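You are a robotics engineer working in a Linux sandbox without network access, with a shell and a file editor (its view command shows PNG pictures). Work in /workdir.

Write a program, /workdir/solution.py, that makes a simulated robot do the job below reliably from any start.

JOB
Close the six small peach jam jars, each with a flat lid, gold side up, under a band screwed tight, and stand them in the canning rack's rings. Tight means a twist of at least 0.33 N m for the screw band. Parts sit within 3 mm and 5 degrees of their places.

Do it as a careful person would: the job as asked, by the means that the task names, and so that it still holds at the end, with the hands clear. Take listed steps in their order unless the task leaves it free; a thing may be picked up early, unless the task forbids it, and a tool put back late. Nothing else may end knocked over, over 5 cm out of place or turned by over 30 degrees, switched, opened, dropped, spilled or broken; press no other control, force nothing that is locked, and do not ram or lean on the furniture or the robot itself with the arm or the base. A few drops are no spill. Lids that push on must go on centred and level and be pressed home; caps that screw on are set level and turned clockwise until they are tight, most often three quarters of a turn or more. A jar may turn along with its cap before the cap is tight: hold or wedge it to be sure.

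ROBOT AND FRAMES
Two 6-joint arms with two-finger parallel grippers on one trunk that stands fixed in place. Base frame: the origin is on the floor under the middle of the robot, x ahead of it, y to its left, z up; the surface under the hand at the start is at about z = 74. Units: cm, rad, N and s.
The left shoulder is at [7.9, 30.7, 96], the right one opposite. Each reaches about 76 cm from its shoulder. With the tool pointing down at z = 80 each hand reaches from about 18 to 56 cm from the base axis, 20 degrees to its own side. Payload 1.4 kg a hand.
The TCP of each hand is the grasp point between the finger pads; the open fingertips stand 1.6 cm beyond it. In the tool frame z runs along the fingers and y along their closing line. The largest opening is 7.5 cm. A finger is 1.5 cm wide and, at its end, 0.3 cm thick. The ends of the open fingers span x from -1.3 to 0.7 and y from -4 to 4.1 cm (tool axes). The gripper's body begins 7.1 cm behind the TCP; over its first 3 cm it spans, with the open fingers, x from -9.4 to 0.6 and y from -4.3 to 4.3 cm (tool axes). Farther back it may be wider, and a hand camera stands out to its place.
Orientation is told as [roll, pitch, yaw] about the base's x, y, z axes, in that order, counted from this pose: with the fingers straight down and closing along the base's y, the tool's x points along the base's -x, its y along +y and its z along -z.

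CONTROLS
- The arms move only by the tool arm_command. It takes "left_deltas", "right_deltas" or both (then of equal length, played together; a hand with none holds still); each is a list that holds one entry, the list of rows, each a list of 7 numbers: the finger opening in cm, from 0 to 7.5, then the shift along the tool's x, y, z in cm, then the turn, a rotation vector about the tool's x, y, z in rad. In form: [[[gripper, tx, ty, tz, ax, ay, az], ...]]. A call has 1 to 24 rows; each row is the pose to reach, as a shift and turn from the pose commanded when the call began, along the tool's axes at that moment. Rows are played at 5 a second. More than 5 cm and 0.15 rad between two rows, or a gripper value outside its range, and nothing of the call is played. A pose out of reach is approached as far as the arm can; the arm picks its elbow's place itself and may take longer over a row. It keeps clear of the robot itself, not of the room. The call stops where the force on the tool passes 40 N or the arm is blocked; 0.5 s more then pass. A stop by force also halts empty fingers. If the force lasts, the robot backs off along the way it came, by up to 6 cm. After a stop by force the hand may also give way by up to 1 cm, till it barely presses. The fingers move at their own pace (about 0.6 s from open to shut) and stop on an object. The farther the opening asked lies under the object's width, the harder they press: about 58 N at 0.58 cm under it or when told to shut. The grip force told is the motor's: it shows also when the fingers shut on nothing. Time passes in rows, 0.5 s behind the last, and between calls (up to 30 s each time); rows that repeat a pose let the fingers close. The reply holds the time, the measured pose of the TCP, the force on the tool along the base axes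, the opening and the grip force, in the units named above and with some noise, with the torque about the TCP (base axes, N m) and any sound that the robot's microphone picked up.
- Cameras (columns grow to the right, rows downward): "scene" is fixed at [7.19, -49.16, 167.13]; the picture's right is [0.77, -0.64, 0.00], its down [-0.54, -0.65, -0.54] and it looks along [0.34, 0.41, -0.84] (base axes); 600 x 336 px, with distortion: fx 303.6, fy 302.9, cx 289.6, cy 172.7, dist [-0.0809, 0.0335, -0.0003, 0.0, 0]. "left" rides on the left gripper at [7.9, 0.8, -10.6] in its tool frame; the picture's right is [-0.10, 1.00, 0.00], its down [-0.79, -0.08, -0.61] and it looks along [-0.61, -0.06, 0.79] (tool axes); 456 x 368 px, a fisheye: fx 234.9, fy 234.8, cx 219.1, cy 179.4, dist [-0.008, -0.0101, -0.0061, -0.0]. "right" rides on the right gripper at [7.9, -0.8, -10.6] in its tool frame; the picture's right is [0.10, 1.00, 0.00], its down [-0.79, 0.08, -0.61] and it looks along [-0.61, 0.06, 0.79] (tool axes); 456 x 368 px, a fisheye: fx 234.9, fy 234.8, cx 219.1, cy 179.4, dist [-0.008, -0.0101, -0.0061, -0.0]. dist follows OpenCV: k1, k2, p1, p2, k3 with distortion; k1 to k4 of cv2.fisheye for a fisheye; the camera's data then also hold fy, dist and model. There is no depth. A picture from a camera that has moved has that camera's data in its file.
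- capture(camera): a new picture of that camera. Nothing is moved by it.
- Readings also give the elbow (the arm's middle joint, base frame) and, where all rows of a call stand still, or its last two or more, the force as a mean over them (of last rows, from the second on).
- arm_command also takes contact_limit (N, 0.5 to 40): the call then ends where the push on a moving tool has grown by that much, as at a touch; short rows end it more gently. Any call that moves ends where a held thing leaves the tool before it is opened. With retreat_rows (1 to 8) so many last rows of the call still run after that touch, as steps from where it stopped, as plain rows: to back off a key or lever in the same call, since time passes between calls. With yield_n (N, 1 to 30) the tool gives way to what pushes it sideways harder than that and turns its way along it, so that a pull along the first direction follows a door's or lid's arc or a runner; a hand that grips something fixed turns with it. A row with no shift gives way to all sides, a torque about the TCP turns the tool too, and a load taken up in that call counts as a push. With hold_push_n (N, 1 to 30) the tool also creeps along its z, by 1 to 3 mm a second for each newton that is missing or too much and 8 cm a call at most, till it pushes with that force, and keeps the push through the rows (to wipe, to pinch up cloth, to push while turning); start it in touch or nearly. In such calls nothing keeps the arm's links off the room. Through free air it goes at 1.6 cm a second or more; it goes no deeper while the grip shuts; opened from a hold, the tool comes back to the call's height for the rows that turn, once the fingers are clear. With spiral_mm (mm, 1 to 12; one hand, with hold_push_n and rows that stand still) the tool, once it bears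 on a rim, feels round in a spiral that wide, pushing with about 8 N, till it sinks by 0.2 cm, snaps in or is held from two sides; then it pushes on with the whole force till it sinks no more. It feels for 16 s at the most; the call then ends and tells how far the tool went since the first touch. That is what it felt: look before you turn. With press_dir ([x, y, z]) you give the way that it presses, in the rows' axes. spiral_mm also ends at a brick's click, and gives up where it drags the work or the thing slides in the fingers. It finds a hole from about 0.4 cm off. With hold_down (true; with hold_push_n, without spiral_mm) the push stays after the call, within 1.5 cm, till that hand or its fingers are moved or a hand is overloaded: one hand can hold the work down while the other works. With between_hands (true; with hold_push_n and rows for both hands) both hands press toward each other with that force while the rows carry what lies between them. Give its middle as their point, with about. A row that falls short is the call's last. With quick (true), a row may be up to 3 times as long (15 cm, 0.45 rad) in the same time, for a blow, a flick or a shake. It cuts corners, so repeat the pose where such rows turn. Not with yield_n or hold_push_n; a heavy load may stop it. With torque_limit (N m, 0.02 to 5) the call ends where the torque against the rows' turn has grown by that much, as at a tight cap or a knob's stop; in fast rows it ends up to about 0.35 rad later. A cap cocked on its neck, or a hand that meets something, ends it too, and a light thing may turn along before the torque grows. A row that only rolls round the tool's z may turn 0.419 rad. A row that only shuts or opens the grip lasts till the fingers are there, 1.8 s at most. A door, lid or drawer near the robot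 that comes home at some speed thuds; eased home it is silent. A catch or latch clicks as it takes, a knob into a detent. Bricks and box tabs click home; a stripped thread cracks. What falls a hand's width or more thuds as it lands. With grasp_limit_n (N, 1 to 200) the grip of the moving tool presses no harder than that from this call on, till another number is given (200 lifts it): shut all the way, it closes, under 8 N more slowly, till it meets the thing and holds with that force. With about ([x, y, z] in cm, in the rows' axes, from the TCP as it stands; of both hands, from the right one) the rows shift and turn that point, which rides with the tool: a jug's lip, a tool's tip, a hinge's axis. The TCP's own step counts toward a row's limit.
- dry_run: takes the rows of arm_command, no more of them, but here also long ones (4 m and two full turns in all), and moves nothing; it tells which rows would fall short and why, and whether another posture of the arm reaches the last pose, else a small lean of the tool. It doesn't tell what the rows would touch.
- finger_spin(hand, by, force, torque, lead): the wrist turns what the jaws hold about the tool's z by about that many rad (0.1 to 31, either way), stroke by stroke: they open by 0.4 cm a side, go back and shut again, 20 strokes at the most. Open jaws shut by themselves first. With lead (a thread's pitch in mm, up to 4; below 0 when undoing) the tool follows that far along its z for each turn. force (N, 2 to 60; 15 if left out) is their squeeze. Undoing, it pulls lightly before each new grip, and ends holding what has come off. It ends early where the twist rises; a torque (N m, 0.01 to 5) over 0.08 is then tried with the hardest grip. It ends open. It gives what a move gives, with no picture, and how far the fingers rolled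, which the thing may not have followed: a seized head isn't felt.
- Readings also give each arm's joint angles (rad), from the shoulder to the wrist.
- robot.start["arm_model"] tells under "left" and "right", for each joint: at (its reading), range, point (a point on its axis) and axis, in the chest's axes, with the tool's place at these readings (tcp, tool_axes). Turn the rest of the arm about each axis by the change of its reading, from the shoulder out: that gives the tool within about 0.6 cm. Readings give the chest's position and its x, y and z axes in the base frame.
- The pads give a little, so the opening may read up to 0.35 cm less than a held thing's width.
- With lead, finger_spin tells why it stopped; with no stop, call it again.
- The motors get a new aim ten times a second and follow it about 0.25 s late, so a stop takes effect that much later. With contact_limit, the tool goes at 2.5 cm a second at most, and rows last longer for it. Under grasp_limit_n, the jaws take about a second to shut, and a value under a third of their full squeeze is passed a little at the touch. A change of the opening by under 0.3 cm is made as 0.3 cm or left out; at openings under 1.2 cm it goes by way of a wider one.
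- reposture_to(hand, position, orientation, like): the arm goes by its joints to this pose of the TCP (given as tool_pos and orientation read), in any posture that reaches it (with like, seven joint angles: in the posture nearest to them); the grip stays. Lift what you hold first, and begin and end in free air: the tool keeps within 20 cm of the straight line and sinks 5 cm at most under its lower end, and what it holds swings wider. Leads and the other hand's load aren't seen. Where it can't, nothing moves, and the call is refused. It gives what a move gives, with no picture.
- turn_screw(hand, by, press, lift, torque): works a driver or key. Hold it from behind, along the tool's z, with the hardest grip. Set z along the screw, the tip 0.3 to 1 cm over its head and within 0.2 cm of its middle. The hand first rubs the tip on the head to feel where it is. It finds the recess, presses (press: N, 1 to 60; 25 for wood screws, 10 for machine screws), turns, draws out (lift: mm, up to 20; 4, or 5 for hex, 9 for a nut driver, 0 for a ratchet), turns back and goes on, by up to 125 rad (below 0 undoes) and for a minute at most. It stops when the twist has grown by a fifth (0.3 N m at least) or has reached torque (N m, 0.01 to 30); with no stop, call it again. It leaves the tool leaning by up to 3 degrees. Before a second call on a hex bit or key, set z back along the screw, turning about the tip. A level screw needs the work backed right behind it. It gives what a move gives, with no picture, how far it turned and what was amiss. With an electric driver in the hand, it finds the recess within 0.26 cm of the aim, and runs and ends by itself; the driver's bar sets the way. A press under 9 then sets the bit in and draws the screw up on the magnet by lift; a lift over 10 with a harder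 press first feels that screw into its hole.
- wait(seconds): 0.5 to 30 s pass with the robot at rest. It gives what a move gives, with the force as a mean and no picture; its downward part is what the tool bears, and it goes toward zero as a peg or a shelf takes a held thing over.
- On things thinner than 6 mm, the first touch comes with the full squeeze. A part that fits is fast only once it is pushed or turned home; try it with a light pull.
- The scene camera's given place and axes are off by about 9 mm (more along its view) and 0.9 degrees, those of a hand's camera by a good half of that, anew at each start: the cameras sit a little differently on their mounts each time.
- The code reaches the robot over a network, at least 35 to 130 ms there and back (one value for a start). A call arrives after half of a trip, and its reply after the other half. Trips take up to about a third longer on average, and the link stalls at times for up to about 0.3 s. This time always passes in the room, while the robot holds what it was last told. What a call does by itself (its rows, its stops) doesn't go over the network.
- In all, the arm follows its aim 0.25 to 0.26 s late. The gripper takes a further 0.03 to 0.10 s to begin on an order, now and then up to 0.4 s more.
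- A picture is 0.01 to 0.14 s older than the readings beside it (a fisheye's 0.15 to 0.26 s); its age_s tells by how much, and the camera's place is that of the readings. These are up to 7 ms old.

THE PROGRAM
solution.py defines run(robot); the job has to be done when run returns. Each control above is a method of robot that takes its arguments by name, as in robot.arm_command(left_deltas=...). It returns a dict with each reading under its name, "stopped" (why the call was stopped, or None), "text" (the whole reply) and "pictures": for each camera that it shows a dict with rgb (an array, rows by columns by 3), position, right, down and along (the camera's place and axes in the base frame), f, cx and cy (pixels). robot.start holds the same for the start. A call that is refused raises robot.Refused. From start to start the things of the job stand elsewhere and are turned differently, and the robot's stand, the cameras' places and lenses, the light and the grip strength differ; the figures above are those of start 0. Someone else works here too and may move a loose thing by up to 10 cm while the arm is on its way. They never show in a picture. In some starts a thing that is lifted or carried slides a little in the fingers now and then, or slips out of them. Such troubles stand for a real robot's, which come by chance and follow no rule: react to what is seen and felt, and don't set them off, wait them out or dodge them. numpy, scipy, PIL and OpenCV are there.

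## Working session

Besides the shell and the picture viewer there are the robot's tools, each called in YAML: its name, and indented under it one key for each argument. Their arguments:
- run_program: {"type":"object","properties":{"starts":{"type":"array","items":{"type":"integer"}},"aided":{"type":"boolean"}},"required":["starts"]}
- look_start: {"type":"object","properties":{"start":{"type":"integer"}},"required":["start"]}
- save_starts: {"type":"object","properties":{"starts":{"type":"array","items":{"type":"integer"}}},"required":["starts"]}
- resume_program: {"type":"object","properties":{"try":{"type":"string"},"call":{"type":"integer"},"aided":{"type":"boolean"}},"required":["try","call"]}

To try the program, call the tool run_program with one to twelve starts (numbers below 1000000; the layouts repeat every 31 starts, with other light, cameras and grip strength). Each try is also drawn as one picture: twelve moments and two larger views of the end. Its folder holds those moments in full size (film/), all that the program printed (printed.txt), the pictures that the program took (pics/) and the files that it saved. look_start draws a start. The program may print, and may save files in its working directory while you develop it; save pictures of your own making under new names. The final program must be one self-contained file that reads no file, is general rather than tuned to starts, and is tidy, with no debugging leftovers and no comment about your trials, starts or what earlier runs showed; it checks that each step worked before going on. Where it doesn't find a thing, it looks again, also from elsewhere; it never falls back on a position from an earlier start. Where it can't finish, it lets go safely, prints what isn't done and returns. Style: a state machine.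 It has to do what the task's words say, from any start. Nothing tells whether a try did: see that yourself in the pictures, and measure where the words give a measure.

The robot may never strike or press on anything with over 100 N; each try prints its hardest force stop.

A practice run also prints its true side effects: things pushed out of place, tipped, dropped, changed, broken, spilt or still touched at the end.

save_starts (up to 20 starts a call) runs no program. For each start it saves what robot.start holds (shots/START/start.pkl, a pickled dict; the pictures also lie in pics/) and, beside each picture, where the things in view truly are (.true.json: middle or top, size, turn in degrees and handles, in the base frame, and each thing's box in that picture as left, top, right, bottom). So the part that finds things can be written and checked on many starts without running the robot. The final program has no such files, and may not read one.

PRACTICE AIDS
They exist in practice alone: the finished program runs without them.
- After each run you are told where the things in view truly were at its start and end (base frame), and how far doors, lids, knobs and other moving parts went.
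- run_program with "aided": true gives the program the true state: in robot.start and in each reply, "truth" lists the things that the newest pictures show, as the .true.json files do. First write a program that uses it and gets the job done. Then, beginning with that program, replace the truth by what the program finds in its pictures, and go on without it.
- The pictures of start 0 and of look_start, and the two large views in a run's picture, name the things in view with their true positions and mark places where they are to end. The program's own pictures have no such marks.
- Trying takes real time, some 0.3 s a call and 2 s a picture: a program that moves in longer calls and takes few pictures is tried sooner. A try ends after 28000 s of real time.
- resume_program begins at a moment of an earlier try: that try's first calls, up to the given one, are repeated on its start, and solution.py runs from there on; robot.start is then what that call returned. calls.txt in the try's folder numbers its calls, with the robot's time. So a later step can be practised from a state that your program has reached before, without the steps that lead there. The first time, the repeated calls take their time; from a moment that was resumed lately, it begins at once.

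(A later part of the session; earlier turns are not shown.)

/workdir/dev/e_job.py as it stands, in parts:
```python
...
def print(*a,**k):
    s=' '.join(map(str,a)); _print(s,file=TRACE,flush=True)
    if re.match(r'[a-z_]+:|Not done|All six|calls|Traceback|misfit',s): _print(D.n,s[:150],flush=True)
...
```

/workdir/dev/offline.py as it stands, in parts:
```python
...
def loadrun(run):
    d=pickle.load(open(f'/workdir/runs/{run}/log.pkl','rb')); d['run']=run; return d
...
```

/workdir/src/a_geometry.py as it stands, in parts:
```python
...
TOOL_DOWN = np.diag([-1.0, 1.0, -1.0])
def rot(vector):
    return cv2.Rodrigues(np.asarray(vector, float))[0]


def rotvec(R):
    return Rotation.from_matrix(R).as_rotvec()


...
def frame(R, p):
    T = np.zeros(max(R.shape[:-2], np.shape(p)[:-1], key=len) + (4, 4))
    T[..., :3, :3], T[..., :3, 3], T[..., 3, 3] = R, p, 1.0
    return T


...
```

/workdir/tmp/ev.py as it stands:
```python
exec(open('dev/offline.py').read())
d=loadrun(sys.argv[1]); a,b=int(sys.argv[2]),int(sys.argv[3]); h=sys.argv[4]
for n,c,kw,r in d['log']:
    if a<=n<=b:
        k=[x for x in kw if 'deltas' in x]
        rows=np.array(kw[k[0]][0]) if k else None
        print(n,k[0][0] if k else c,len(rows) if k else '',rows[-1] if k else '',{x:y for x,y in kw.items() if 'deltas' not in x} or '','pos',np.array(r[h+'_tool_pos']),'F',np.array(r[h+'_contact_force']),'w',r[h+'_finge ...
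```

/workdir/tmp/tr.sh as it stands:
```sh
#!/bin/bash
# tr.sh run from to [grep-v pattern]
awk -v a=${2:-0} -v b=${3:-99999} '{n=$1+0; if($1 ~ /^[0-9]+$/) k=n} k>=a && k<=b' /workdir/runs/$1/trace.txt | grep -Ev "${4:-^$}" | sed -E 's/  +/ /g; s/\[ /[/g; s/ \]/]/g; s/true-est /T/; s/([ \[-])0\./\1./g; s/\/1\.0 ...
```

run_program:
  starts: [0,1,7,9,10,12,13,15,16,17,18,19]
  aided: true

```text
start 0: the program ran to its end; ended at 2350 s after 1276 calls; force stops 0; side effects: none; picture: runs/029_start0/film.png
truly, at the start (base frame, cm): canning rack middle [51.3, 3.7, 75.6], turned -88.0 degrees; small peach jam jar middle [43.5, 56.7, 78.9], turned 111.0 degrees; flat jam lid middle [42.4, -21.0, 76.0], turned -178.0 degrees; small peach jam jar middle [72.5, 40.2, 78.9], turned -143.0 degrees; flat jam lid middle [42.7, -31.0, 76.0], turned -178.0 degrees; small peach jam jar middle [37.0, 28.5, 78.9], turned 84.0 degrees; flat jam lid middle [43.0, -41.0, 76.0], turned -178.0 degrees; small peach jam jar middle [60.8, 51.6, 78.9], turned 48.0 degrees; flat jam lid middle [52.4, -20.7, 76.0], turned -178.0 degrees; small peach jam jar middle [49.4, 27.3, 78.9], turned 119.0 degrees; flat jam lid middle [52.7, -30.7, 76.0], turned -178.0 degrees; small peach jam jar middle [61.7, 30.3, 78.9], turned -105.0 degrees; flat jam lid middle [53.0, -40.7, 76.0], turned -178.0 degrees; screw band middle [31.4, -6.5, 74.8], turned 176.0 degrees; screw band middle [52.5, 40.7, 74.8], turned 164.0 degrees; screw band middle [31.6, -17.4, 74.8], turned 177.0 degrees
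truly, at the end (base frame, cm): canning rack middle [51.3, 3.7, 75.6], turned -88.0 degrees; small peach jam jar middle [46.1, 13.4, 79.4], turned -74.0 degrees; flat jam lid middle [56.0, 13.5, 84.3], turned 148.0 degrees; small peach jam jar middle [46.6, 3.8, 79.4], turned 71.0 degrees; flat jam lid middle [56.4, -5.9, 84.3], turned 107.0 degrees; small peach jam jar middle [56.4, -5.8, 79.4], turned -91.0 degrees; flat jam lid middle [56.0, 3.9, 84.3], turned 159.0 degrees; small peach jam jar middle [46.8, -6.1, 79.4], turned -146.0 degrees; flat jam lid middle [46.6, 3.8, 84.3], turned 130.0 degrees; small peach jam jar middle [56.0, 13.5, 79.4], turned 1.0 degrees; flat jam lid middle [46.2, 13.4, 84.3], turned 139.0 degrees; small peach jam jar middle [56.1, 3.9, 79.4], turned 127.0 degrees; flat jam lid middle [46.8, -6.1, 84.3], turned 120.0 degrees; screw band middle [56.1, 3.9, 83.9], turned -160.0 degrees; screw band middle [46.6, 3.8, 83.9], turned 117.0 degrees; screw band middle [56.0, 13.5, 83.9], turned -122.0 degrees
42 misfit [(9, 0.85), (9, 0.87)]
598 shift: the open jar has moved
1276 All six jars are closed tight and stand in the rack.
1276 calls 1276 setbacks 1 cpu 28

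start 1: the program ran to its end; ended at 3054 s after 1770 calls; force stops 0; side effects: none; picture: runs/029_start1/film.png
truly, at the start (base frame, cm): canning rack middle [55.3, 13.9, 75.6], turned -92.0 degrees; small peach jam jar middle [48.9, 67.7, 78.9], turned -177.0 degrees; flat jam lid middle [49.9, -12.9, 76.0], turned -157.0 degrees; small peach jam jar middle [56.4, 49.6, 78.9], turned 75.0 degrees; flat jam lid middle [53.9, -22.1, 76.0], turned -157.0 degrees; small peach jam jar middle [35.6, 18.1, 78.9], turned -60.0 degrees; flat jam lid middle [57.8, -31.3, 76.0], turned -157.0 degrees; small peach jam jar middle [63.6, 64.4, 78.9], turned 80.0 degrees; flat jam lid middle [59.1, -8.9, 76.0], turned -157.0 degrees; small peach jam jar middle [62.0, 37.5, 78.9], turned -158.0 degrees; flat jam lid middle [63.1, -18.1, 76.0], turned -157.0 degrees; small peach jam jar middle [52.2, 37.4, 78.9], turned -3.0 degrees; flat jam lid middle [67.0, -27.3, 76.0], turned -157.0 degrees; screw band middle [35.5, -8.3, 74.8], turned 175.0 degrees; screw band middle [35.9, 33.7, 74.8], turned -51.0 degrees; screw band middle [38.0, 2.0, 74.8], turned 16.0 degrees
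truly, at the end (base frame, cm): canning rack middle [55.3, 13.9, 75.6], turned -92.0 degrees; small peach jam jar middle [50.4, 14.0, 79.4], turned 21.0 degrees; flat jam lid middle [60.5, 23.5, 84.3], turned 148.0 degrees; small peach jam jar middle [50.8, 23.8, 79.4], turned -58.0 degrees; flat jam lid middle [60.3, 13.8, 84.3], turned 149.0 degrees; small peach jam jar middle [60.5, 23.5, 79.4], turned -152.0 degrees; flat jam lid middle [59.9, 4.1, 84.3], turned 142.0 degrees; small peach jam jar middle [50.2, 4.3, 79.4], turned -84.0 degrees; flat jam lid middle [50.7, 23.8, 84.3], turned 162.0 degrees; small peach jam jar middle [59.9, 4.2, 79.4], turned 51.0 degrees; flat jam lid middle [50.4, 13.9, 84.3], turned 162.0 degrees; small peach jam jar middle [60.3, 13.8, 79.4], turned -137.0 degrees; flat jam lid middle [50.3, 4.3, 84.3], turned 160.0 degrees; screw band middle [60.3, 13.8, 83.9], turned -167.0 degrees; screw band middle [50.8, 23.8, 83.9], turned -108.0 degrees; screw band middle [59.9, 4.2, 83.9], turned 13.0 degrees
42 misfit [(9, 0.94), (9, 1.05)]
662 check_in_ring: the closed jar is not where it was
1770 All six jars are closed tight and stand in the rack.
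1770 calls 1770 setbacks 1 cpu 33

start 7: the program ran to its end; ended at 2514 s after 1442 calls; force stops 0; side effects: none; picture: runs/029_start7/film.png
truly, at the start (base frame, cm): canning rack middle [38.5, 5.0, 75.6], turned -90.0 degrees; small peach jam jar middle [60.6, 34.2, 78.9], turned -25.0 degrees; flat jam lid middle [36.4, -16.2, 76.0], turned 179.0 degrees; small peach jam jar middle [33.7, 40.1, 78.9], turned -178.0 degrees; flat jam lid middle [36.2, -26.1, 76.0], turned 179.0 degrees; small peach jam jar middle [20.3, 19.1, 78.9], turned -60.0 degrees; flat jam lid middle [35.9, -36.1, 76.0], turned 179.0 degrees; small peach jam jar middle [55.2, 48.9, 78.9], turned -123.0 degrees; flat jam lid middle [46.4, -16.4, 76.0], turned 179.0 degrees; small peach jam jar middle [52.8, 19.1, 78.9], turned -1.0 degrees; flat jam lid middle [46.2, -26.4, 76.0], turned 179.0 degrees; small peach jam jar middle [37.3, 29.5, 78.9], turned -120.0 degrees; flat jam lid middle [45.9, -36.4, 76.0], turned 179.0 degrees; screw band middle [22.9, -4.9, 74.8], turned 13.0 degrees; screw band middle [22.2, 32.6, 74.8], turned 15.0 degrees; screw band middle [21.3, -30.8, 74.8], turned 148.0 degrees
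truly, at the end (base frame, cm): canning rack middle [38.6, 5.0, 75.6], turned -90.0 degrees; flat jam lid middle [43.2, -4.8, 84.3], turned 151.0 degrees; small peach jam jar middle [33.8, 14.7, 79.4], turned 140.0 degrees; flat jam lid middle [43.0, 14.7, 84.3], turned 159.0 degrees; flat jam lid middle [43.3, 4.9, 84.3], turned 160.0 degrees; small peach jam jar middle [23.8, -15.6, 78.9], turned 85.0 degrees; flat jam lid middle [23.8, -15.7, 83.8], turned -160.0 degrees; small peach jam jar middle [43.2, -4.8, 79.4], turned -36.0 degrees; small peach jam jar middle [43.2, 4.9, 79.4], turned 147.0 degrees; screw band middle [22.9, -4.9, 74.8], turned 13.0 degrees; screw band middle [43.2, -4.8, 83.9], turned -53.0 degrees; screw band middle [43.0, 14.7, 83.9], turned -175.0 degrees; screw band middle [43.2, 4.9, 83.9], turned 37.0 degrees; lid board middle [41.2, -26.3, 74.9], turned -91.0 degrees
42 misfit [(9, 0.55), (9, 0.67)]
627 shift: the left arm has fallen short
1442 Not done: 1 of the jars are not closed tight, 1 do not stand in the rack.
1442 calls 1442 setbacks 1 cpu 40

start 9: the program ran to its end; ended at 2562 s after 1458 calls; force stops 0; side effects: jj jar3 is still touched; picture: runs/029_start9/film.png
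truly, at the start (base frame, cm): canning rack middle [50.4, 9.1, 75.6], turned -91.0 degrees; small peach jam jar middle [46.2, 53.7, 78.9], turned 160.0 degrees; flat jam lid middle [47.3, -13.7, 76.0], turned 178.0 degrees; small peach jam jar middle [43.6, 42.7, 78.9], turned -171.0 degrees; flat jam lid middle [47.0, -23.7, 76.0], turned 178.0 degrees; small peach jam jar middle [48.2, 32.6, 78.9], turned 177.0 degrees; flat jam lid middle [46.6, -33.6, 76.0], turned 178.0 degrees; small peach jam jar middle [70.9, 57.5, 78.9], turned 153.0 degrees; flat jam lid middle [57.3, -14.0, 76.0], turned 178.0 degrees; small peach jam jar middle [57.1, 44.9, 78.9], turned -96.0 degrees; flat jam lid middle [56.9, -24.0, 76.0], turned 178.0 degrees; small peach jam jar middle [33.3, 13.0, 78.9], turned -115.0 degrees; flat jam lid middle [56.6, -34.0, 76.0], turned 178.0 degrees; screw band middle [28.0, -14.3, 74.8], turned -142.0 degrees; screw band middle [33.3, 27.9, 74.8], turned 178.0 degrees; screw band middle [33.0, 0.6, 74.8], turned -133.0 degrees
truly, at the end (base frame, cm): canning rack middle [50.3, 9.1, 75.6], turned -90.0 degrees; small peach jam jar middle [45.6, 9.3, 79.4], turned -55.0 degrees; flat jam lid middle [55.1, -0.8, 84.3], turned 66.0 degrees; small peach jam jar middle [55.1, -0.8, 79.4], turned -24.0 degrees; flat jam lid middle [55.3, 9.2, 84.3], turned 166.0 degrees; small peach jam jar middle [55.3, 9.2, 79.4], turned 97.0 degrees; flat jam lid middle [55.3, 18.8, 84.3], turned 171.0 degrees; small peach jam jar middle [68.7, 57.1, 79.0], turned 152.0 degrees; flat jam lid middle [57.3, -14.0, 76.0], turned 178.0 degrees; small peach jam jar middle [45.5, 18.9, 79.4], turned 123.0 degrees; flat jam lid middle [45.6, 9.3, 84.3], turned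 109.0 degrees; small peach jam jar middle [55.3, 18.8, 79.4], turned -173.0 degrees; flat jam lid middle [45.5, 18.9, 84.3], turned 160.0 degrees; screw band middle [55.1, -0.8, 83.9], turned -61.0 degrees; screw band middle [45.5, 18.9, 83.9], turned -170.0 degrees; screw band middle [55.3, 9.2, 83.9], turned -80.0 degrees
42 misfit [(9, 1.0), (9, 0.92)]
305 shift: the left arm has fallen short
454 stand_in_rack: stopped in row 7 (left hand): the arm was blocked; the commanded pose is now the measured one
1310 shift: stopped in row 7 (left hand): the arm was blocked; the commanded pose is now the measured one
1368 shift: stopped in row 7 (left hand): the held thing left the tool; the commanded pose is now the measured one
1371 recover: the left arm has fallen short
1458 shift: stopped in row 7 (left hand): the arm was blocked; the commanded pose is now the measured one
1458 calls 1458 setbacks 6 cpu 36

start 10: the program ran to its end; ended at 2565 s after 1436 calls; force stops 0; side effects: none; picture: runs/029_start10/film.png
truly, at the start (base frame, cm): canning rack middle [43.4, 9.0, 75.6], turned -1.0 degrees; small peach jam jar middle [46.5, 52.9, 78.9], turned -151.0 degrees; flat jam lid middle [44.4, -18.7, 76.0], turned 167.0 degrees; small peach jam jar middle [42.9, 37.3, 78.9], turned -178.0 degrees; flat jam lid middle [42.1, -28.4, 76.0], turned 167.0 degrees; small peach jam jar middle [46.3, 27.1, 78.9], turned 88.0 degrees; flat jam lid middle [39.9, -38.2, 76.0], turned 167.0 degrees; small peach jam jar middle [65.9, 47.4, 78.9], turned -37.0 degrees; flat jam lid middle [54.1, -20.9, 76.0], turned 167.0 degrees; small peach jam jar middle [52.5, 39.9, 78.9], turned 180.0 degrees; flat jam lid middle [51.9, -30.6, 76.0], turned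 167.0 degrees; small peach jam jar middle [62.9, 28.5, 78.9], turned -150.0 degrees; flat jam lid middle [49.7, -40.4, 76.0], turned 167.0 degrees; screw band middle [27.4, -8.0, 74.8], turned 34.0 degrees; screw band middle [33.3, 24.0, 74.8], turned -175.0 degrees; screw band middle [48.2, -7.7, 74.8], turned 157.0 degrees
truly, at the end (base frame, cm): canning rack middle [43.4, 9.0, 75.6], turned -1.0 degrees; small peach jam jar middle [33.9, 13.9, 79.4], turned 44.0 degrees; flat jam lid middle [43.4, 13.9, 84.3], turned 111.0 degrees; small peach jam jar middle [53.0, 4.1, 79.4], turned 47.0 degrees; flat jam lid middle [53.1, 4.2, 84.3], turned 134.0 degrees; small peach jam jar middle [53.0, 13.8, 79.4], turned -29.0 degrees; flat jam lid middle [53.0, 13.8, 84.3], turned 150.0 degrees; small peach jam jar middle [33.8, 4.3, 79.4], turned 159.0 degrees; flat jam lid middle [33.8, 4.2, 84.3], turned 110.0 degrees; small peach jam jar middle [43.4, 4.3, 79.4], turned 40.0 degrees; flat jam lid middle [33.9, 13.9, 84.3], turned 135.0 degrees; small peach jam jar middle [43.4, 13.9, 79.4], turned 73.0 degrees; flat jam lid middle [43.4, 4.2, 84.3], turned 154.0 degrees; screw band middle [53.0, 4.1, 83.9], turned 63.0 degrees; screw band middle [43.4, 13.9, 83.9], turned -164.0 degrees; screw band middle [33.8, 4.3, 83.9], turned -72.0 degrees
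42 misfit [(9, 0.54), (9, 1.28)]
475 put_band: the band has moved
1436 All six jars are closed tight and stand in the rack.
1436 calls 1436 setbacks 1 cpu 36

start 12: the program ran to its end; ended at 2166 s after 1209 calls; force stops 0; side effects: jj lid1 on the floor; jj jar2 on the floor; jj band2 on the floor; jj band3 is still touched; picture: runs/029_start12/film.png
truly, at the start (base frame, cm): canning rack middle [48.3, -0.9, 75.6], turned -89.0 degrees; small peach jam jar middle [66.5, 47.6, 78.9], turned -141.0 degrees; flat jam lid middle [48.8, -26.5, 76.0], turned -171.0 degrees; small peach jam jar middle [28.1, 20.6, 78.9], turned -124.0 degrees; flat jam lid middle [50.4, -36.3, 76.0], turned -171.0 degrees; small peach jam jar middle [63.5, 2.7, 78.9], turned -105.0 degrees; flat jam lid middle [52.0, -46.2, 76.0], turned -171.0 degrees; small peach jam jar middle [54.6, 42.7, 78.9], turned -172.0 degrees; flat jam lid middle [58.7, -24.9, 76.0], turned -171.0 degrees; small peach jam jar middle [41.9, 31.2, 78.9], turned -93.0 degrees; flat jam lid middle [60.3, -34.7, 76.0], turned -171.0 degrees; small peach jam jar middle [42.0, 42.1, 78.9], turned 74.0 degrees; flat jam lid middle [61.9, -44.6, 76.0], turned -171.0 degrees; screw band middle [29.9, -14.7, 74.8], turned 69.0 degrees; screw band middle [29.7, 31.4, 74.8], turned -107.0 degrees; screw band middle [34.6, -32.4, 74.8], turned -157.0 degrees
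truly, at the end (base frame, cm): canning rack middle [54.3, 1.9, 75.6], turned -71.0 degrees; small peach jam jar middle [66.5, 47.6, 78.9], turned -141.0 degrees; flat jam lid middle [56.0, 12.7, 84.3], turned -180.0 degrees; small peach jam jar middle [55.9, 12.6, 79.4], turned 145.0 degrees; small peach jam jar middle [13.1, -54.4, 3.3], turned -169.0 degrees; flat jam lid middle [23.9, -15.2, 83.8], turned 144.0 degrees; small peach jam jar middle [54.6, 42.7, 78.9], turned -172.0 degrees; flat jam lid middle [58.7, -24.9, 76.0], turned -171.0 degrees; small peach jam jar middle [23.9, -15.2, 78.9], turned 97.0 degrees; flat jam lid middle [60.3, -34.7, 76.0], turned -171.0 degrees; small peach jam jar middle [41.8, 42.0, 78.9], turned 78.0 degrees; flat jam lid middle [61.9, -44.6, 76.0], turned -171.0 degrees; screw band middle [55.9, 12.6, 83.9], turned 155.0 degrees; screw band middle [29.7, 31.4, 74.8], turned -107.0 degrees; screw band middle [12.0, -50.0, 3.6], turned -163.0 degrees; screw band middle [25.8, -12.2, 93.6], turned -67.0 degrees
42 misfit [(9, 0.69), (9, 0.8)]
407 stand_in_rack: stopped in row 7 (right hand): the held thing left the tool; the commanded pose is now the measured one
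655 stand_in_rack: the rack has moved
789 stand_in_rack: something is in the way of the closed jar, or it has slid in the fingers
943 shift: something is in the way of the open jar, or it has slid in the fingers
1070 put_band: the jar with a lid is not where it was
1209 put_band: the jar with a lid is not where it was
1209 calls 1209 setbacks 6 cpu 58

start 13: the program ran to its end; ended at 3120 s after 1777 calls; force stops 1, the hardest at 59 N; side effects: none; picture: runs/029_start13/film.png
truly, at the start (base frame, cm): canning rack middle [33.8, 11.2, 75.6], turned 178.0 degrees; small peach jam jar middle [31.3, 55.8, 78.9], turned -106.0 degrees; flat jam lid middle [33.5, -7.5, 76.0], turned 180.0 degrees; small peach jam jar middle [19.6, 27.1, 78.9], turned 100.0 degrees; flat jam lid middle [33.5, -17.5, 76.0], turned 180.0 degrees; small peach jam jar middle [43.3, 46.8, 78.9], turned 3.0 degrees; flat jam lid middle [33.5, -27.5, 76.0], turned 180.0 degrees; small peach jam jar middle [51.4, 61.3, 78.9], turned -115.0 degrees; flat jam lid middle [43.5, -7.5, 76.0], turned 180.0 degrees; small peach jam jar middle [45.3, 30.8, 78.9], turned 112.0 degrees; flat jam lid middle [43.5, -17.5, 76.0], turned 180.0 degrees; small peach jam jar middle [54.3, 42.0, 78.9], turned -170.0 degrees; flat jam lid middle [43.5, -27.5, 76.0], turned 180.0 degrees; screw band middle [53.2, -16.6, 74.8], turned -12.0 degrees; screw band middle [29.4, 38.0, 74.8], turned -18.0 degrees; screw band middle [23.8, -17.8, 74.8], turned -24.0 degrees
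truly, at the end (base frame, cm): canning rack middle [40.5, 12.7, 75.6], turned 177.0 degrees; small peach jam jar middle [31.0, 18.0, 79.4], turned 80.0 degrees; flat jam lid middle [40.8, 17.4, 84.3], turned 117.0 degrees; small peach jam jar middle [50.5, 16.9, 79.4], turned 42.0 degrees; flat jam lid middle [49.8, 7.2, 84.3], turned 134.0 degrees; small peach jam jar middle [40.8, 17.4, 79.4], turned -170.0 degrees; flat jam lid middle [50.5, 16.9, 84.3], turned 146.0 degrees; small peach jam jar middle [30.6, 8.4, 79.4], turned 174.0 degrees; flat jam lid middle [30.5, 8.4, 84.3], turned 109.0 degrees; small peach jam jar middle [49.8, 7.1, 79.4], turned -20.0 degrees; flat jam lid middle [31.0, 18.0, 84.3], turned 140.0 degrees; small peach jam jar middle [40.3, 7.9, 79.4], turned 32.0 degrees; flat jam lid middle [40.3, 7.9, 84.3], turned 146.0 degrees; screw band middle [40.8, 17.4, 83.9], turned -66.0 degrees; screw band middle [40.3, 7.9, 83.9], turned 179.0 degrees; screw band middle [49.8, 7.1, 83.9], turned -175.0 degrees
42 misfit [(9, 0.58), (9, 0.92)]
235 stand_in_rack: the rack has moved
987 centre_in_ring: something is in the way of the closed jar, or it has slid in the fingers
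1007 recover: stopped in row 1 (left hand): the force on the tool passed its limit at 59 N (the readings are from after the stop); the commanded pose is no
1501 put_band: the band does not go over the lid
1777 All six jars are closed tight and stand in the rack.
1777 calls 1777 setbacks 4 cpu 62

start 15: the program ran to its end; ended at 2183 s after 1199 calls; force stops 0; side effects: none; picture: runs/029_start15/film.png
truly, at the start (base frame, cm): canning rack middle [49.8, 19.9, 75.6], turned -94.0 degrees; small peach jam jar middle [57.7, 56.9, 78.9], turned -162.0 degrees; flat jam lid middle [48.1, -5.6, 76.0], turned -174.0 degrees; small peach jam jar middle [66.1, 68.0, 78.9], turned 38.0 degrees; flat jam lid middle [49.1, -15.5, 76.0], turned -174.0 degrees; small peach jam jar middle [31.0, 12.6, 78.9], turned 126.0 degrees; flat jam lid middle [50.2, -25.5, 76.0], turned -174.0 degrees; small peach jam jar middle [59.6, 44.1, 78.9], turned -22.0 degrees; flat jam lid middle [58.0, -4.5, 76.0], turned -174.0 degrees; small peach jam jar middle [46.7, 70.5, 78.9], turned -176.0 degrees; flat jam lid middle [59.1, -14.5, 76.0], turned -174.0 degrees; small peach jam jar middle [39.0, 46.3, 78.9], turned 41.0 degrees; flat jam lid middle [60.2, -24.4, 76.0], turned -174.0 degrees; screw band middle [32.6, -0.3, 74.8], turned -48.0 degrees; screw band middle [30.4, 29.8, 74.8], turned 28.0 degrees; screw band middle [37.1, -13.4, 74.8], turned 178.0 degrees
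truly, at the end (base frame, cm): canning rack middle [49.8, 19.9, 75.6], turned -94.0 degrees; small peach jam jar middle [45.6, 29.9, 79.4], turned 55.0 degrees; flat jam lid middle [53.9, 9.9, 84.3], turned 121.0 degrees; small peach jam jar middle [44.4, 10.6, 79.4], turned -138.0 degrees; flat jam lid middle [54.6, 19.5, 84.3], turned 136.0 degrees; small peach jam jar middle [55.2, 29.3, 79.4], turned 52.0 degrees; flat jam lid middle [55.3, 29.3, 84.3], turned 166.0 degrees; small peach jam jar middle [53.9, 9.9, 79.4], turned -163.0 degrees; flat jam lid middle [44.4, 10.7, 84.3], turned 136.0 degrees; small peach jam jar middle [45.0, 20.2, 79.4], turned 23.0 degrees; flat jam lid middle [45.0, 20.2, 84.3], turned 160.0 degrees; small peach jam jar middle [54.6, 19.5, 79.4], turned -104.0 degrees; flat jam lid middle [45.6, 30.0, 84.3], turned -175.0 degrees; screw band middle [53.9, 9.9, 83.9], turned -50.0 degrees; screw band middle [45.6, 29.9, 83.9], turned 50.0 degrees; screw band middle [54.6, 19.5, 83.9], turned -135.0 degrees
42 misfit [(9, 0.64), (9, 1.11)]
469 put_band: the band has moved
1199 All six jars are closed tight and stand in the rack.
1199 calls 1199 setbacks 1 cpu 24

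start 16: the program ran to its end; ended at 2343 s after 1268 calls; force stops 0; side effects: none; picture: runs/029_start16/film.png
truly, at the start (base frame, cm): canning rack middle [43.9, 4.8, 75.6], turned -90.0 degrees; small peach jam jar middle [47.7, 55.6, 78.9], turned 179.0 degrees; flat jam lid middle [43.4, -19.0, 76.0], turned -174.0 degrees; small peach jam jar middle [63.6, 48.6, 78.9], turned 21.0 degrees; flat jam lid middle [44.5, -29.0, 76.0], turned -174.0 degrees; small peach jam jar middle [41.7, 45.5, 78.9], turned -113.0 degrees; flat jam lid middle [45.5, -38.9, 76.0], turned -174.0 degrees; small peach jam jar middle [62.3, 24.8, 78.9], turned 83.0 degrees; flat jam lid middle [53.4, -18.0, 76.0], turned -174.0 degrees; small peach jam jar middle [53.4, 40.2, 78.9], turned 1.0 degrees; flat jam lid middle [54.4, -27.9, 76.0], turned -174.0 degrees; small peach jam jar middle [45.9, 28.0, 78.9], turned 179.0 degrees; flat jam lid middle [55.5, -37.9, 76.0], turned -174.0 degrees; screw band middle [29.9, -17.4, 74.8], turned -166.0 degrees; screw band middle [27.6, -4.0, 74.8], turned -49.0 degrees; screw band middle [29.5, -28.3, 74.8], turned 3.0 degrees
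truly, at the end (base frame, cm): canning rack middle [43.9, 4.8, 75.6], turned -90.0 degrees; small peach jam jar middle [39.3, 4.8, 79.4], turned -9.0 degrees; flat jam lid middle [48.6, 14.4, 84.3], turned 166.0 degrees; small peach jam jar middle [39.2, -4.9, 79.4], turned -146.0 degrees; flat jam lid middle [48.7, -4.8, 84.3], turned 110.0 degrees; small peach jam jar middle [48.8, 4.9, 79.4], turned 115.0 degrees; flat jam lid middle [48.9, 4.9, 84.3], turned 164.0 degrees; small peach jam jar middle [48.6, 14.4, 79.4], turned -52.0 degrees; flat jam lid middle [39.3, 4.8, 84.3], turned 108.0 degrees; small peach jam jar middle [39.2, 14.4, 79.4], turned -142.0 degrees; flat jam lid middle [39.2, 14.4, 84.3], turned 144.0 degrees; small peach jam jar middle [48.7, -4.9, 79.4], turned -2.0 degrees; flat jam lid middle [39.2, -4.9, 84.3], turned 138.0 degrees; screw band middle [48.8, 4.9, 83.9], turned -131.0 degrees; screw band middle [39.2, 14.4, 83.9], turned -33.0 degrees; screw band middle [48.7, -4.9, 83.9], turned 30.0 degrees
42 misfit [(9, 0.66), (9, 0.76)]
1268 All six jars are closed tight and stand in the rack.
1268 calls 1268 setbacks 0 cpu 24

start 17: the program ran to its end; ended at 2111 s after 1208 calls; force stops 0; side effects: none; picture: runs/029_start17/film.png
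truly, at the start (base frame, cm): canning rack middle [48.5, -0.9, 75.6], turned -89.0 degrees; small peach jam jar middle [50.4, 42.5, 78.9], turned 120.0 degrees; flat jam lid middle [50.6, -25.9, 76.0], turned 179.0 degrees; small peach jam jar middle [39.0, 30.4, 78.9], turned 72.0 degrees; flat jam lid middle [50.6, -35.9, 76.0], turned 179.0 degrees; small peach jam jar middle [64.6, 28.1, 78.9], turned 172.0 degrees; flat jam lid middle [50.5, -45.9, 76.0], turned 179.0 degrees; small peach jam jar middle [67.4, 42.9, 78.9], turned -19.0 degrees; flat jam lid middle [60.6, -26.0, 76.0], turned 179.0 degrees; small peach jam jar middle [52.2, 31.0, 78.9], turned -179.0 degrees; flat jam lid middle [60.6, -36.0, 76.0], turned 179.0 degrees; small peach jam jar middle [53.3, 21.9, 78.9], turned 178.0 degrees; flat jam lid middle [60.5, -46.0, 76.0], turned 179.0 degrees; screw band middle [32.1, -11.8, 74.8], turned 25.0 degrees; screw band middle [32.9, 1.8, 74.8], turned -178.0 degrees; screw band middle [38.8, -26.6, 74.8], turned -96.0 degrees
truly, at the end (base frame, cm): canning rack middle [48.5, -0.9, 75.6], turned -89.0 degrees; small peach jam jar middle [43.5, -1.0, 79.4], turned -56.0 degrees; flat jam lid middle [53.1, 9.0, 84.3], turned 128.0 degrees; small peach jam jar middle [53.1, 9.0, 79.4], turned -56.0 degrees; flat jam lid middle [53.2, -0.9, 84.3], turned 142.0 degrees; small peach jam jar middle [43.4, 8.8, 79.4], turned 41.0 degrees; flat jam lid middle [53.5, -10.6, 84.3], turned 116.0 degrees; small peach jam jar middle [43.8, -10.7, 79.4], turned 162.0 degrees; flat jam lid middle [43.4, 8.8, 84.3], turned 135.0 degrees; small peach jam jar middle [53.5, -10.5, 79.4], turned 2.0 degrees; flat jam lid middle [43.6, -0.9, 84.3], turned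 125.0 degrees; small peach jam jar middle [53.2, -0.9, 79.4], turned 46.0 degrees; flat jam lid middle [43.7, -10.7, 84.3], turned 111.0 degrees; screw band middle [53.2, -0.9, 83.9], turned 52.0 degrees; screw band middle [43.4, 8.8, 83.9], turned -161.0 degrees; screw band middle [53.5, -10.5, 83.9], turned -81.0 degrees
42 misfit [(9, 0.87), (9, 0.88)]
1208 All six jars are closed tight and stand in the rack.
1208 calls 1208 setbacks 0 cpu 22

start 18: the program ran to its end; ended at 2306 s after 1226 calls; force stops 0; side effects: none; picture: runs/029_start18/film.png
truly, at the start (base frame, cm): canning rack middle [40.3, 13.6, 75.6], turned -90.0 degrees; small peach jam jar middle [31.9, 64.7, 78.9], turned 119.0 degrees; flat jam lid middle [33.1, -13.2, 76.0], turned -171.0 degrees; small peach jam jar middle [22.2, 47.0, 78.9], turned -147.0 degrees; flat jam lid middle [34.6, -23.1, 76.0], turned -171.0 degrees; small peach jam jar middle [33.7, 39.7, 78.9], turned -167.0 degrees; flat jam lid middle [36.2, -33.0, 76.0], turned -171.0 degrees; small peach jam jar middle [49.7, 56.4, 78.9], turned 2.0 degrees; flat jam lid middle [43.0, -11.7, 76.0], turned -171.0 degrees; small peach jam jar middle [62.3, 44.8, 78.9], turned -121.0 degrees; flat jam lid middle [44.5, -21.6, 76.0], turned -171.0 degrees; small peach jam jar middle [48.3, 39.0, 78.9], turned -164.0 degrees; flat jam lid middle [46.1, -31.5, 76.0], turned -171.0 degrees; screw band middle [20.1, 1.8, 74.8], turned -95.0 degrees; screw band middle [21.1, 35.4, 74.8], turned -170.0 degrees; screw band middle [23.2, -16.3, 74.8], turned 101.0 degrees
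truly, at the end (base frame, cm): canning rack middle [40.3, 13.6, 75.6], turned -90.0 degrees; small peach jam jar middle [35.5, 13.6, 79.4], turned -68.0 degrees; flat jam lid middle [45.1, 4.1, 84.3], turned 129.0 degrees; small peach jam jar middle [45.3, 13.7, 79.4], turned 88.0 degrees; flat jam lid middle [45.1, 23.3, 84.3], turned -179.0 degrees; small peach jam jar middle [45.1, 23.4, 79.4], turned 61.0 degrees; flat jam lid middle [45.2, 13.7, 84.3], turned 176.0 degrees; small peach jam jar middle [25.5, -3.9, 78.9], turned -126.0 degrees; flat jam lid middle [25.5, -3.8, 83.8], turned -145.0 degrees; small peach jam jar middle [35.5, 23.4, 79.4], turned 82.0 degrees; flat jam lid middle [35.5, 23.3, 84.3], turned 171.0 degrees; small peach jam jar middle [45.1, 4.0, 79.4], turned 30.0 degrees; flat jam lid middle [35.5, 13.5, 84.3], turned 168.0 degrees; screw band middle [20.1, 1.8, 74.8], turned -95.0 degrees; screw band middle [35.5, 23.4, 83.9], turned 38.0 degrees; screw band middle [45.3, 13.7, 83.9], turned 79.0 degrees
41 misfit [(9, 0.68), (9, 0.92)]
618 stand_in_rack: stopped in row 7 (left hand): the held thing left the tool; the commanded pose is now the measured one
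1226 Not done: 1 of the jars are not closed tight, 1 do not stand in the rack.
1226 calls 1226 setbacks 1 cpu 43

start 19: the program ran to its end; ended at 2524 s after 1410 calls; force stops 0; side effects: none; picture: runs/029_start19/film.png
truly, at the start (base frame, cm): canning rack middle [44.1, -2.1, 75.6], turned 179.0 degrees; small peach jam jar middle [50.7, 34.9, 78.9], turned 179.0 degrees; flat jam lid middle [55.5, -25.9, 76.0], turned -180.0 degrees; small peach jam jar middle [67.5, 27.9, 78.9], turned 145.0 degrees; flat jam lid middle [55.6, -35.9, 76.0], turned -180.0 degrees; small peach jam jar middle [47.3, 14.2, 78.9], turned -160.0 degrees; flat jam lid middle [55.6, -45.9, 76.0], turned -180.0 degrees; small peach jam jar middle [77.9, 36.0, 78.9], turned 86.0 degrees; flat jam lid middle [65.5, -25.9, 76.0], turned -180.0 degrees; small peach jam jar middle [56.7, 46.8, 78.9], turned 103.0 degrees; flat jam lid middle [65.6, -35.9, 76.0], turned -180.0 degrees; small peach jam jar middle [32.9, 29.5, 78.9], turned 11.0 degrees; flat jam lid middle [65.6, -45.9, 76.0], turned -180.0 degrees; screw band middle [36.8, -19.4, 74.8], turned -7.0 degrees; screw band middle [34.1, 16.5, 74.8], turned 24.0 degrees; screw band middle [35.8, -38.5, 74.8], turned 171.0 degrees
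truly, at the end (base frame, cm): canning rack middle [44.1, -2.1, 75.6], turned 179.0 degrees; small peach jam jar middle [44.2, 2.8, 79.4], turned 33.0 degrees; flat jam lid middle [53.8, 2.6, 84.3], turned 107.0 degrees; small peach jam jar middle [43.9, -7.1, 79.4], turned -10.0 degrees; flat jam lid middle [53.6, -7.2, 84.3], turned 107.0 degrees; small peach jam jar middle [53.8, 2.6, 79.4], turned 83.0 degrees; flat jam lid middle [44.3, 2.9, 84.3], turned 141.0 degrees; small peach jam jar middle [34.3, -6.7, 79.4], turned -80.0 degrees; flat jam lid middle [43.9, -7.1, 84.3], turned 115.0 degrees; small peach jam jar middle [34.3, 2.9, 79.4], turned -51.0 degrees; flat jam lid middle [34.4, 2.9, 84.3], turned 149.0 degrees; small peach jam jar middle [53.6, -7.2, 79.4], turned -165.0 degrees; flat jam lid middle [34.4, -6.7, 84.3], turned 128.0 degrees; screw band middle [53.6, -7.2, 83.9], turned -1.0 degrees; screw band middle [43.9, -7.1, 83.9], turned -116.0 degrees; screw band middle [53.8, 2.6, 83.9], turned -135.0 degrees
41 misfit [(9, 0.82), (9, 0.82)]
1048 shift: stopped in row 7 (left hand): the arm was blocked; the commanded pose is now the measured one
1051 recover: the left arm has fallen short
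1410 All six jars are closed tight and stand in the rack.
1410 calls 1410 setbacks 2 cpu 33
```

```bash
cd /workdir; tmp/tr.sh 029_start9 296 310; python3 tmp/ev.py 029_start9 300 307 left | cut -c1-140; tmp/tr.sh 029_start9 448 456;python3 tmp/ev.py 029_start9 450 456 left | cut -c1-140; python3 - <<'E'
exec(open('dev/offline.py').read())
for run,ns in (('029_start9',(304,305,453,454,1309,1310,1367,1368,1458)),('029_start19',(1047,1048,1051)),('029_start7',(626,627))):
    d=loadrun(run)
    for l in d['log']:
        if l[0] in ns: print(run,l[0],np.round(l[3]['left_joint angles'],2),l[3]['left_tool_pos'],l[3]['left_contact_force'],[x[:200] for x in l[3]['text'].split('\n') if not x.startswith(('left','right','chest','time','stop')) or 'reach' in x], np.round(l[2]['left_deltas'][0][-1],2))
E
```

```text
 303 release [28.82 -28.08 74.68] F[1.1 -.4 3.9] M[-.08 .08 -.02] w6.59
shift: the left arm has fallen short
305 RECOVER 
300 l 4 [ 0.    0.63  0.03  0.14 -0.    0.02 -0.  ]  pos [ 28.88 -29.05  84.17] F [-0.4  1.  -1.9] w 6.59 51.8  
301 l 6 [ 0.    0.84  0.06  0.25 -0.    0.02 -0.  ]  pos [ 28.83 -29.04  84.12] F [-0.1  3.  -2.2] w 6.59 51.9  
302 l 6 [ 0.    4.84  0.1   0.55 -0.    0.13 -0.  ]  pos [ 28.78 -28.96  83.92] F [ 1.1 -0.4  3.9] w 6.59 52.3  
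304 l 2 [7.5 0.  0.  0.  0.  0.  0. ] {'grasp_limit_n': 200} pos [ 28.85 -29.01  84.09] F [ 0.1 -0.1 -0.5] w 7.51 0.0  
305 l 10 [ 7.5  -3.96 -0.16 -3.35 -0.   -0.    0.  ]  pos [ 28.19 -27.2   85.54] F [-0.4 -0.9 -0.5] w 7.51 0.1  
306 l 2 [7.5 0.  0.  0.  0.  0.  0. ] {'grasp_limit_n': 200} pos [ 28.19 -27.2   85.55] F [0.5 0.4 0.2] w 7.51 0.0  
307 l 4 [ 7.5  0.   0.   0.  -0.   0.  -0. ]  pos [ 28.2  -27.21  85.56] F [ 0.1 -0.4 -0.4] w 7.51 0.1  
 453 grasp [26.84 -27.7 74.17] F[.5 -.6 .3] M[-.1 -.03 .03] w7.09
 [454] stopped: stopped in row 7 (left hand): the arm was blocked; the commanded pose is now the measured one
stand_in_rack: stopped in row 7 (left hand): the arm was blocked; the commanded pose is now the measured one
454 RECOVER 
 455 release [26.32 -25.83 74.26] F[.7 .1 -3.1] M[.04 -.01 .] w7.09
450 l 6 [ 7.5   0.93 -0.06  0.39 -0.   -0.   -0.  ]  pos [ 26.62 -30.38  87.13] F [-0.1  0.7  0.7] w 7.47 0.0  
451 l 8 [ 7.5   3.01  0.03 -1.32 -0.    0.    0.  ]  pos [ 27.04 -27.94  84.07] F [-0.6 -0.4 -1.4] w 7.47 0.1  
452 l 4 [ 7.5  -0.81  0.1  -0.38 -0.   -0.01  0.02]  pos [ 27.17 -27.79  85.07] F [ 0.6  1.  -0.3] w 7.47 0.1  
453 l 2 [0. 0. 0. 0. 0. 0. 0.] {'grasp_limit_n': 200} pos [ 27.12 -27.82  85.11] F [ 0.5 -0.6  0.3] w 7.09 52.4  
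454 l 7 [ 0.   -7.03  1.14 -1.4  -0.02 -0.11  0.07]  pos [ 26.95 -26.93  85.31] F [ 0.7  0.1 -3.1] w 7.09 52.3 stopped in row 7 (left hand):
456 l 2 [7.5 0.  0.  0.  0.  0.  0. ] {'grasp_limit_n': 200} pos [ 26.88 -27.48  86.02] F [-1.3  2.2 -1.2] w 7.51 0.2  
029_start9 304 [1.19 0.98 0.   1.15 0.15 1.53 0.01] [28.85, -29.01, 84.09] [0.1, -0.1, -0.5] ["left hand out of reach, approached as far as the arm can: row 1 (row 1: the arm can't take that pose from this posture; short by 0.0 cm and 0.087 rad)"] [7.5 0.  0.  0.  0.  0.  0. ]
029_start9 305 [1.19 0.88 0.   1.27 0.14 1.53 0.01] [28.19, -27.2, 85.54] [-0.4, -0.9, -0.5] [] [ 7.5  -3.96 -0.16 -3.35 -0.   -0.    0.  ]
029_start9 453 [ 1.09  0.88  0.    1.48 -0.27  0.99 -0.34] [27.12, -27.82, 85.11] [0.5, -0.6, 0.3] [] [0. 0. 0. 0. 0. 0. 0.]
029_start9 454 [ 1.09  0.86  0.    1.45 -0.14  1.01 -0.34] [26.95, -26.93, 85.31] [0.7, 0.1, -3.1] [] [ 0.   -7.03  1.14 -1.4  -0.02 -0.11  0.07]
029_start9 1309 [-0.43  1.09  0.    1.29 -0.54  1.53  0.  ] [68.67, 57.88, 83.64] [0.4, -0.7, 0.7] [] [0. 0. 0. 0. 0. 0. 0.]
029_start9 1310 [-0.43  1.06  0.    1.3  -0.46  1.54  0.  ] [68.09, 57.63, 83.8] [-1.7, -0.4, 0.3] [] [ 0.   -8.6  -0.02 -0.7  -0.   -0.17  0.01]
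029_start9 1367 [-0.43  1.06  0.    1.37 -0.58  1.53  0.  ] [67.57, 57.67, 83.57] [0.3, -0.3, 1.0] [] [0. 0. 0. 0. 0. 0. 0.]
029_start9 1368 [-0.43  1.    0.    1.35 -0.63  1.54  0.  ] [69.15, 58.11, 90.04] [-2.2, -0.2, 0.5] [] [ 0.   -8.5  -0.09 -0.65 -0.   -0.16  0.  ]
029_start9 1458 [-0.43  1.06  0.    1.18 -0.19  1.54  0.  ] [67.36, 57.65, 83.68] [-1.1, -1.2, 1.3] [] [ 0.   -8.14 -0.13 -1.57  0.   -0.16  0.  ]
029_start19 1047 [-0.1   1.25  0.    1.   -0.34  1.54 -0.05] [76.8, 36.51, 81.69] [-1.1, -0.6, 0.5] [] [0. 0. 0. 0. 0. 0. 0.]
029_start19 1048 [-0.09  1.22  0.    1.   -0.27  1.54 -0.04] [76.19, 36.42, 81.82] [-2.4, 0.0, 0.3] [] [ 0.   -8.69  0.38 -1.09 -0.01 -0.16 -0.  ]
029_start19 1051 [-0.1   1.23  0.    1.05 -0.22  1.54 -0.04] [74.22, 36.31, 78.22] [-1.7, -0.6, -0.2] [] [ 7.5   6.2  -0.29 -0.72  0.01  0.16 -0.  ]
029_start7 626 [ 0.38  0.42  0.    1.74  1.53  1.78 -0.5 ] [27.69, 27.23, 93.65] [1.2, 0.1, -1.3] ['left hand out of reach, approached as far as the arm can: row 8 (row 8: joint 4 at its end (1 is at the shoulder); short by 1.2 cm and 0.0 rad)', 'the left forearm leant on something, up to 20 N', 'hardest press of base, trunk or arm so far: 34 N'] [  7.5   20.81  10.06 -12.05   0.2   -0.54  -1.52]
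029_start7 627 [ 0.38  0.42  0.    1.74  1.53  1.78 -0.5 ] [27.69, 27.23, 93.64] [-0.2, -0.3, 0.5] ['hardest press of base, trunk or arm so far: 34 N'] [ 7.5  0.  -0.   0.  -0.   0.   0. ]
```

```bash
cd /workdir; cat > tmp/t64.py <<'E'
exec(open('dev/offline.py').read())
def rp(r,h): return frame(Rotation.from_euler('xyz',r[h+'_orientation']).as_matrix()@TOOL_DOWN,r[h+'_tool_pos'])
R=[]
for r in sorted(glob.glob('runs/02[89]_start*')):
    d=loadrun(r[5:]); L=d['log']
    for a,b in zip(L,L[1:]):
        for h in('left','right'):
            if 'grasp_limit_n' in a[2] and h+'_deltas' in a[2] and a[2][h+'_deltas'][0][0][0]==0 and h+'_deltas' in b[2] and a[3][h+'_gripper_force']>45:
                row=np.array(b[2][h+'_deltas'][0][-1]); A,B=rp(a[3],h),rp(b[3],h); C=A@frame(rot(row[4:]),row[1:4])
                R.append((np.linalg.norm((C-A)[:3,3]),np.linalg.norm((C-B)[:3,3]),np.linalg.norm(rotvec(C[:3,:3]@B[:3,:3].T)),np.arccos(-A[2,2]),(B-A)[2,3],r[5:],b[0],(b[3]['stopped'] or '')[28:52]))
for x in sorted(R)[::-1][:24]: print('cmd %.1f lag %.1f %.3f lean %.2f rose %.1f'%x[:5],*x[5:])
E
python3 tmp/t64.py
```

```text
cmd 8.8 lag 8.8 0.207 lean 1.23 rose 0.1 029_start19 1048 : the arm was blocked; t
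cmd 8.6 lag 8.6 0.214 lean 1.29 rose 0.2 029_start9 1310 : the arm was blocked; t
cmd 8.6 lag 7.3 0.171 lean 1.15 rose 1.4 029_start15 975 
cmd 8.5 lag 6.6 0.155 lean 1.23 rose 2.0 029_start19 1143 
cmd 8.5 lag 1.9 0.023 lean 1.29 rose 6.5 029_start9 1368 : the held thing left th
cmd 8.3 lag 8.4 0.203 lean 1.14 rose 0.1 029_start9 1458 : the arm was blocked; t
cmd 8.1 lag 7.1 0.170 lean 1.06 rose 1.0 028_start3 1029 
cmd 8.0 lag 6.4 0.155 lean 1.06 rose 1.7 028_start8 1012 
cmd 8.0 lag 6.2 0.150 lean 1.06 rose 1.9 029_start0 827 
cmd 7.9 lag 6.5 0.153 lean 1.05 rose 1.5 029_start1 1439 
cmd 7.9 lag 6.5 0.147 lean 1.08 rose 1.5 029_start12 298 
cmd 7.6 lag 5.9 0.137 lean 0.93 rose 1.9 028_start4 1083 
cmd 7.4 lag 5.4 0.133 lean 0.93 rose 2.2 029_start19 210 
cmd 7.4 lag 6.0 0.145 lean 0.92 rose 1.6 029_start19 285 
cmd 7.3 lag 7.4 0.212 lean 1.14 rose 0.2 029_start9 454 : the arm was blocked; t
cmd 7.1 lag 4.8 0.119 lean 0.85 rose 2.4 028_start11 1194 
cmd 7.1 lag 5.8 0.145 lean 0.86 rose 1.4 029_start17 999 
cmd 6.9 lag 5.8 0.140 lean 0.83 rose 1.2 029_start10 1188 
cmd 6.8 lag 5.3 0.137 lean 0.91 rose 1.7 028_start8 292 
cmd 6.7 lag 5.6 0.138 lean 0.78 rose 1.3 029_start19 651 
cmd 6.6 lag 3.9 0.110 lean 0.85 rose 2.7 029_start9 509 
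cmd 6.5 lag 5.1 0.128 lean 0.76 rose 1.5 029_start1 509 
cmd 6.4 lag 4.9 0.126 lean 0.76 rose 1.6 029_start0 1055 
cmd 6.4 lag 5.3 0.129 lean 0.72 rose 1.3 029_start16 1014 
```

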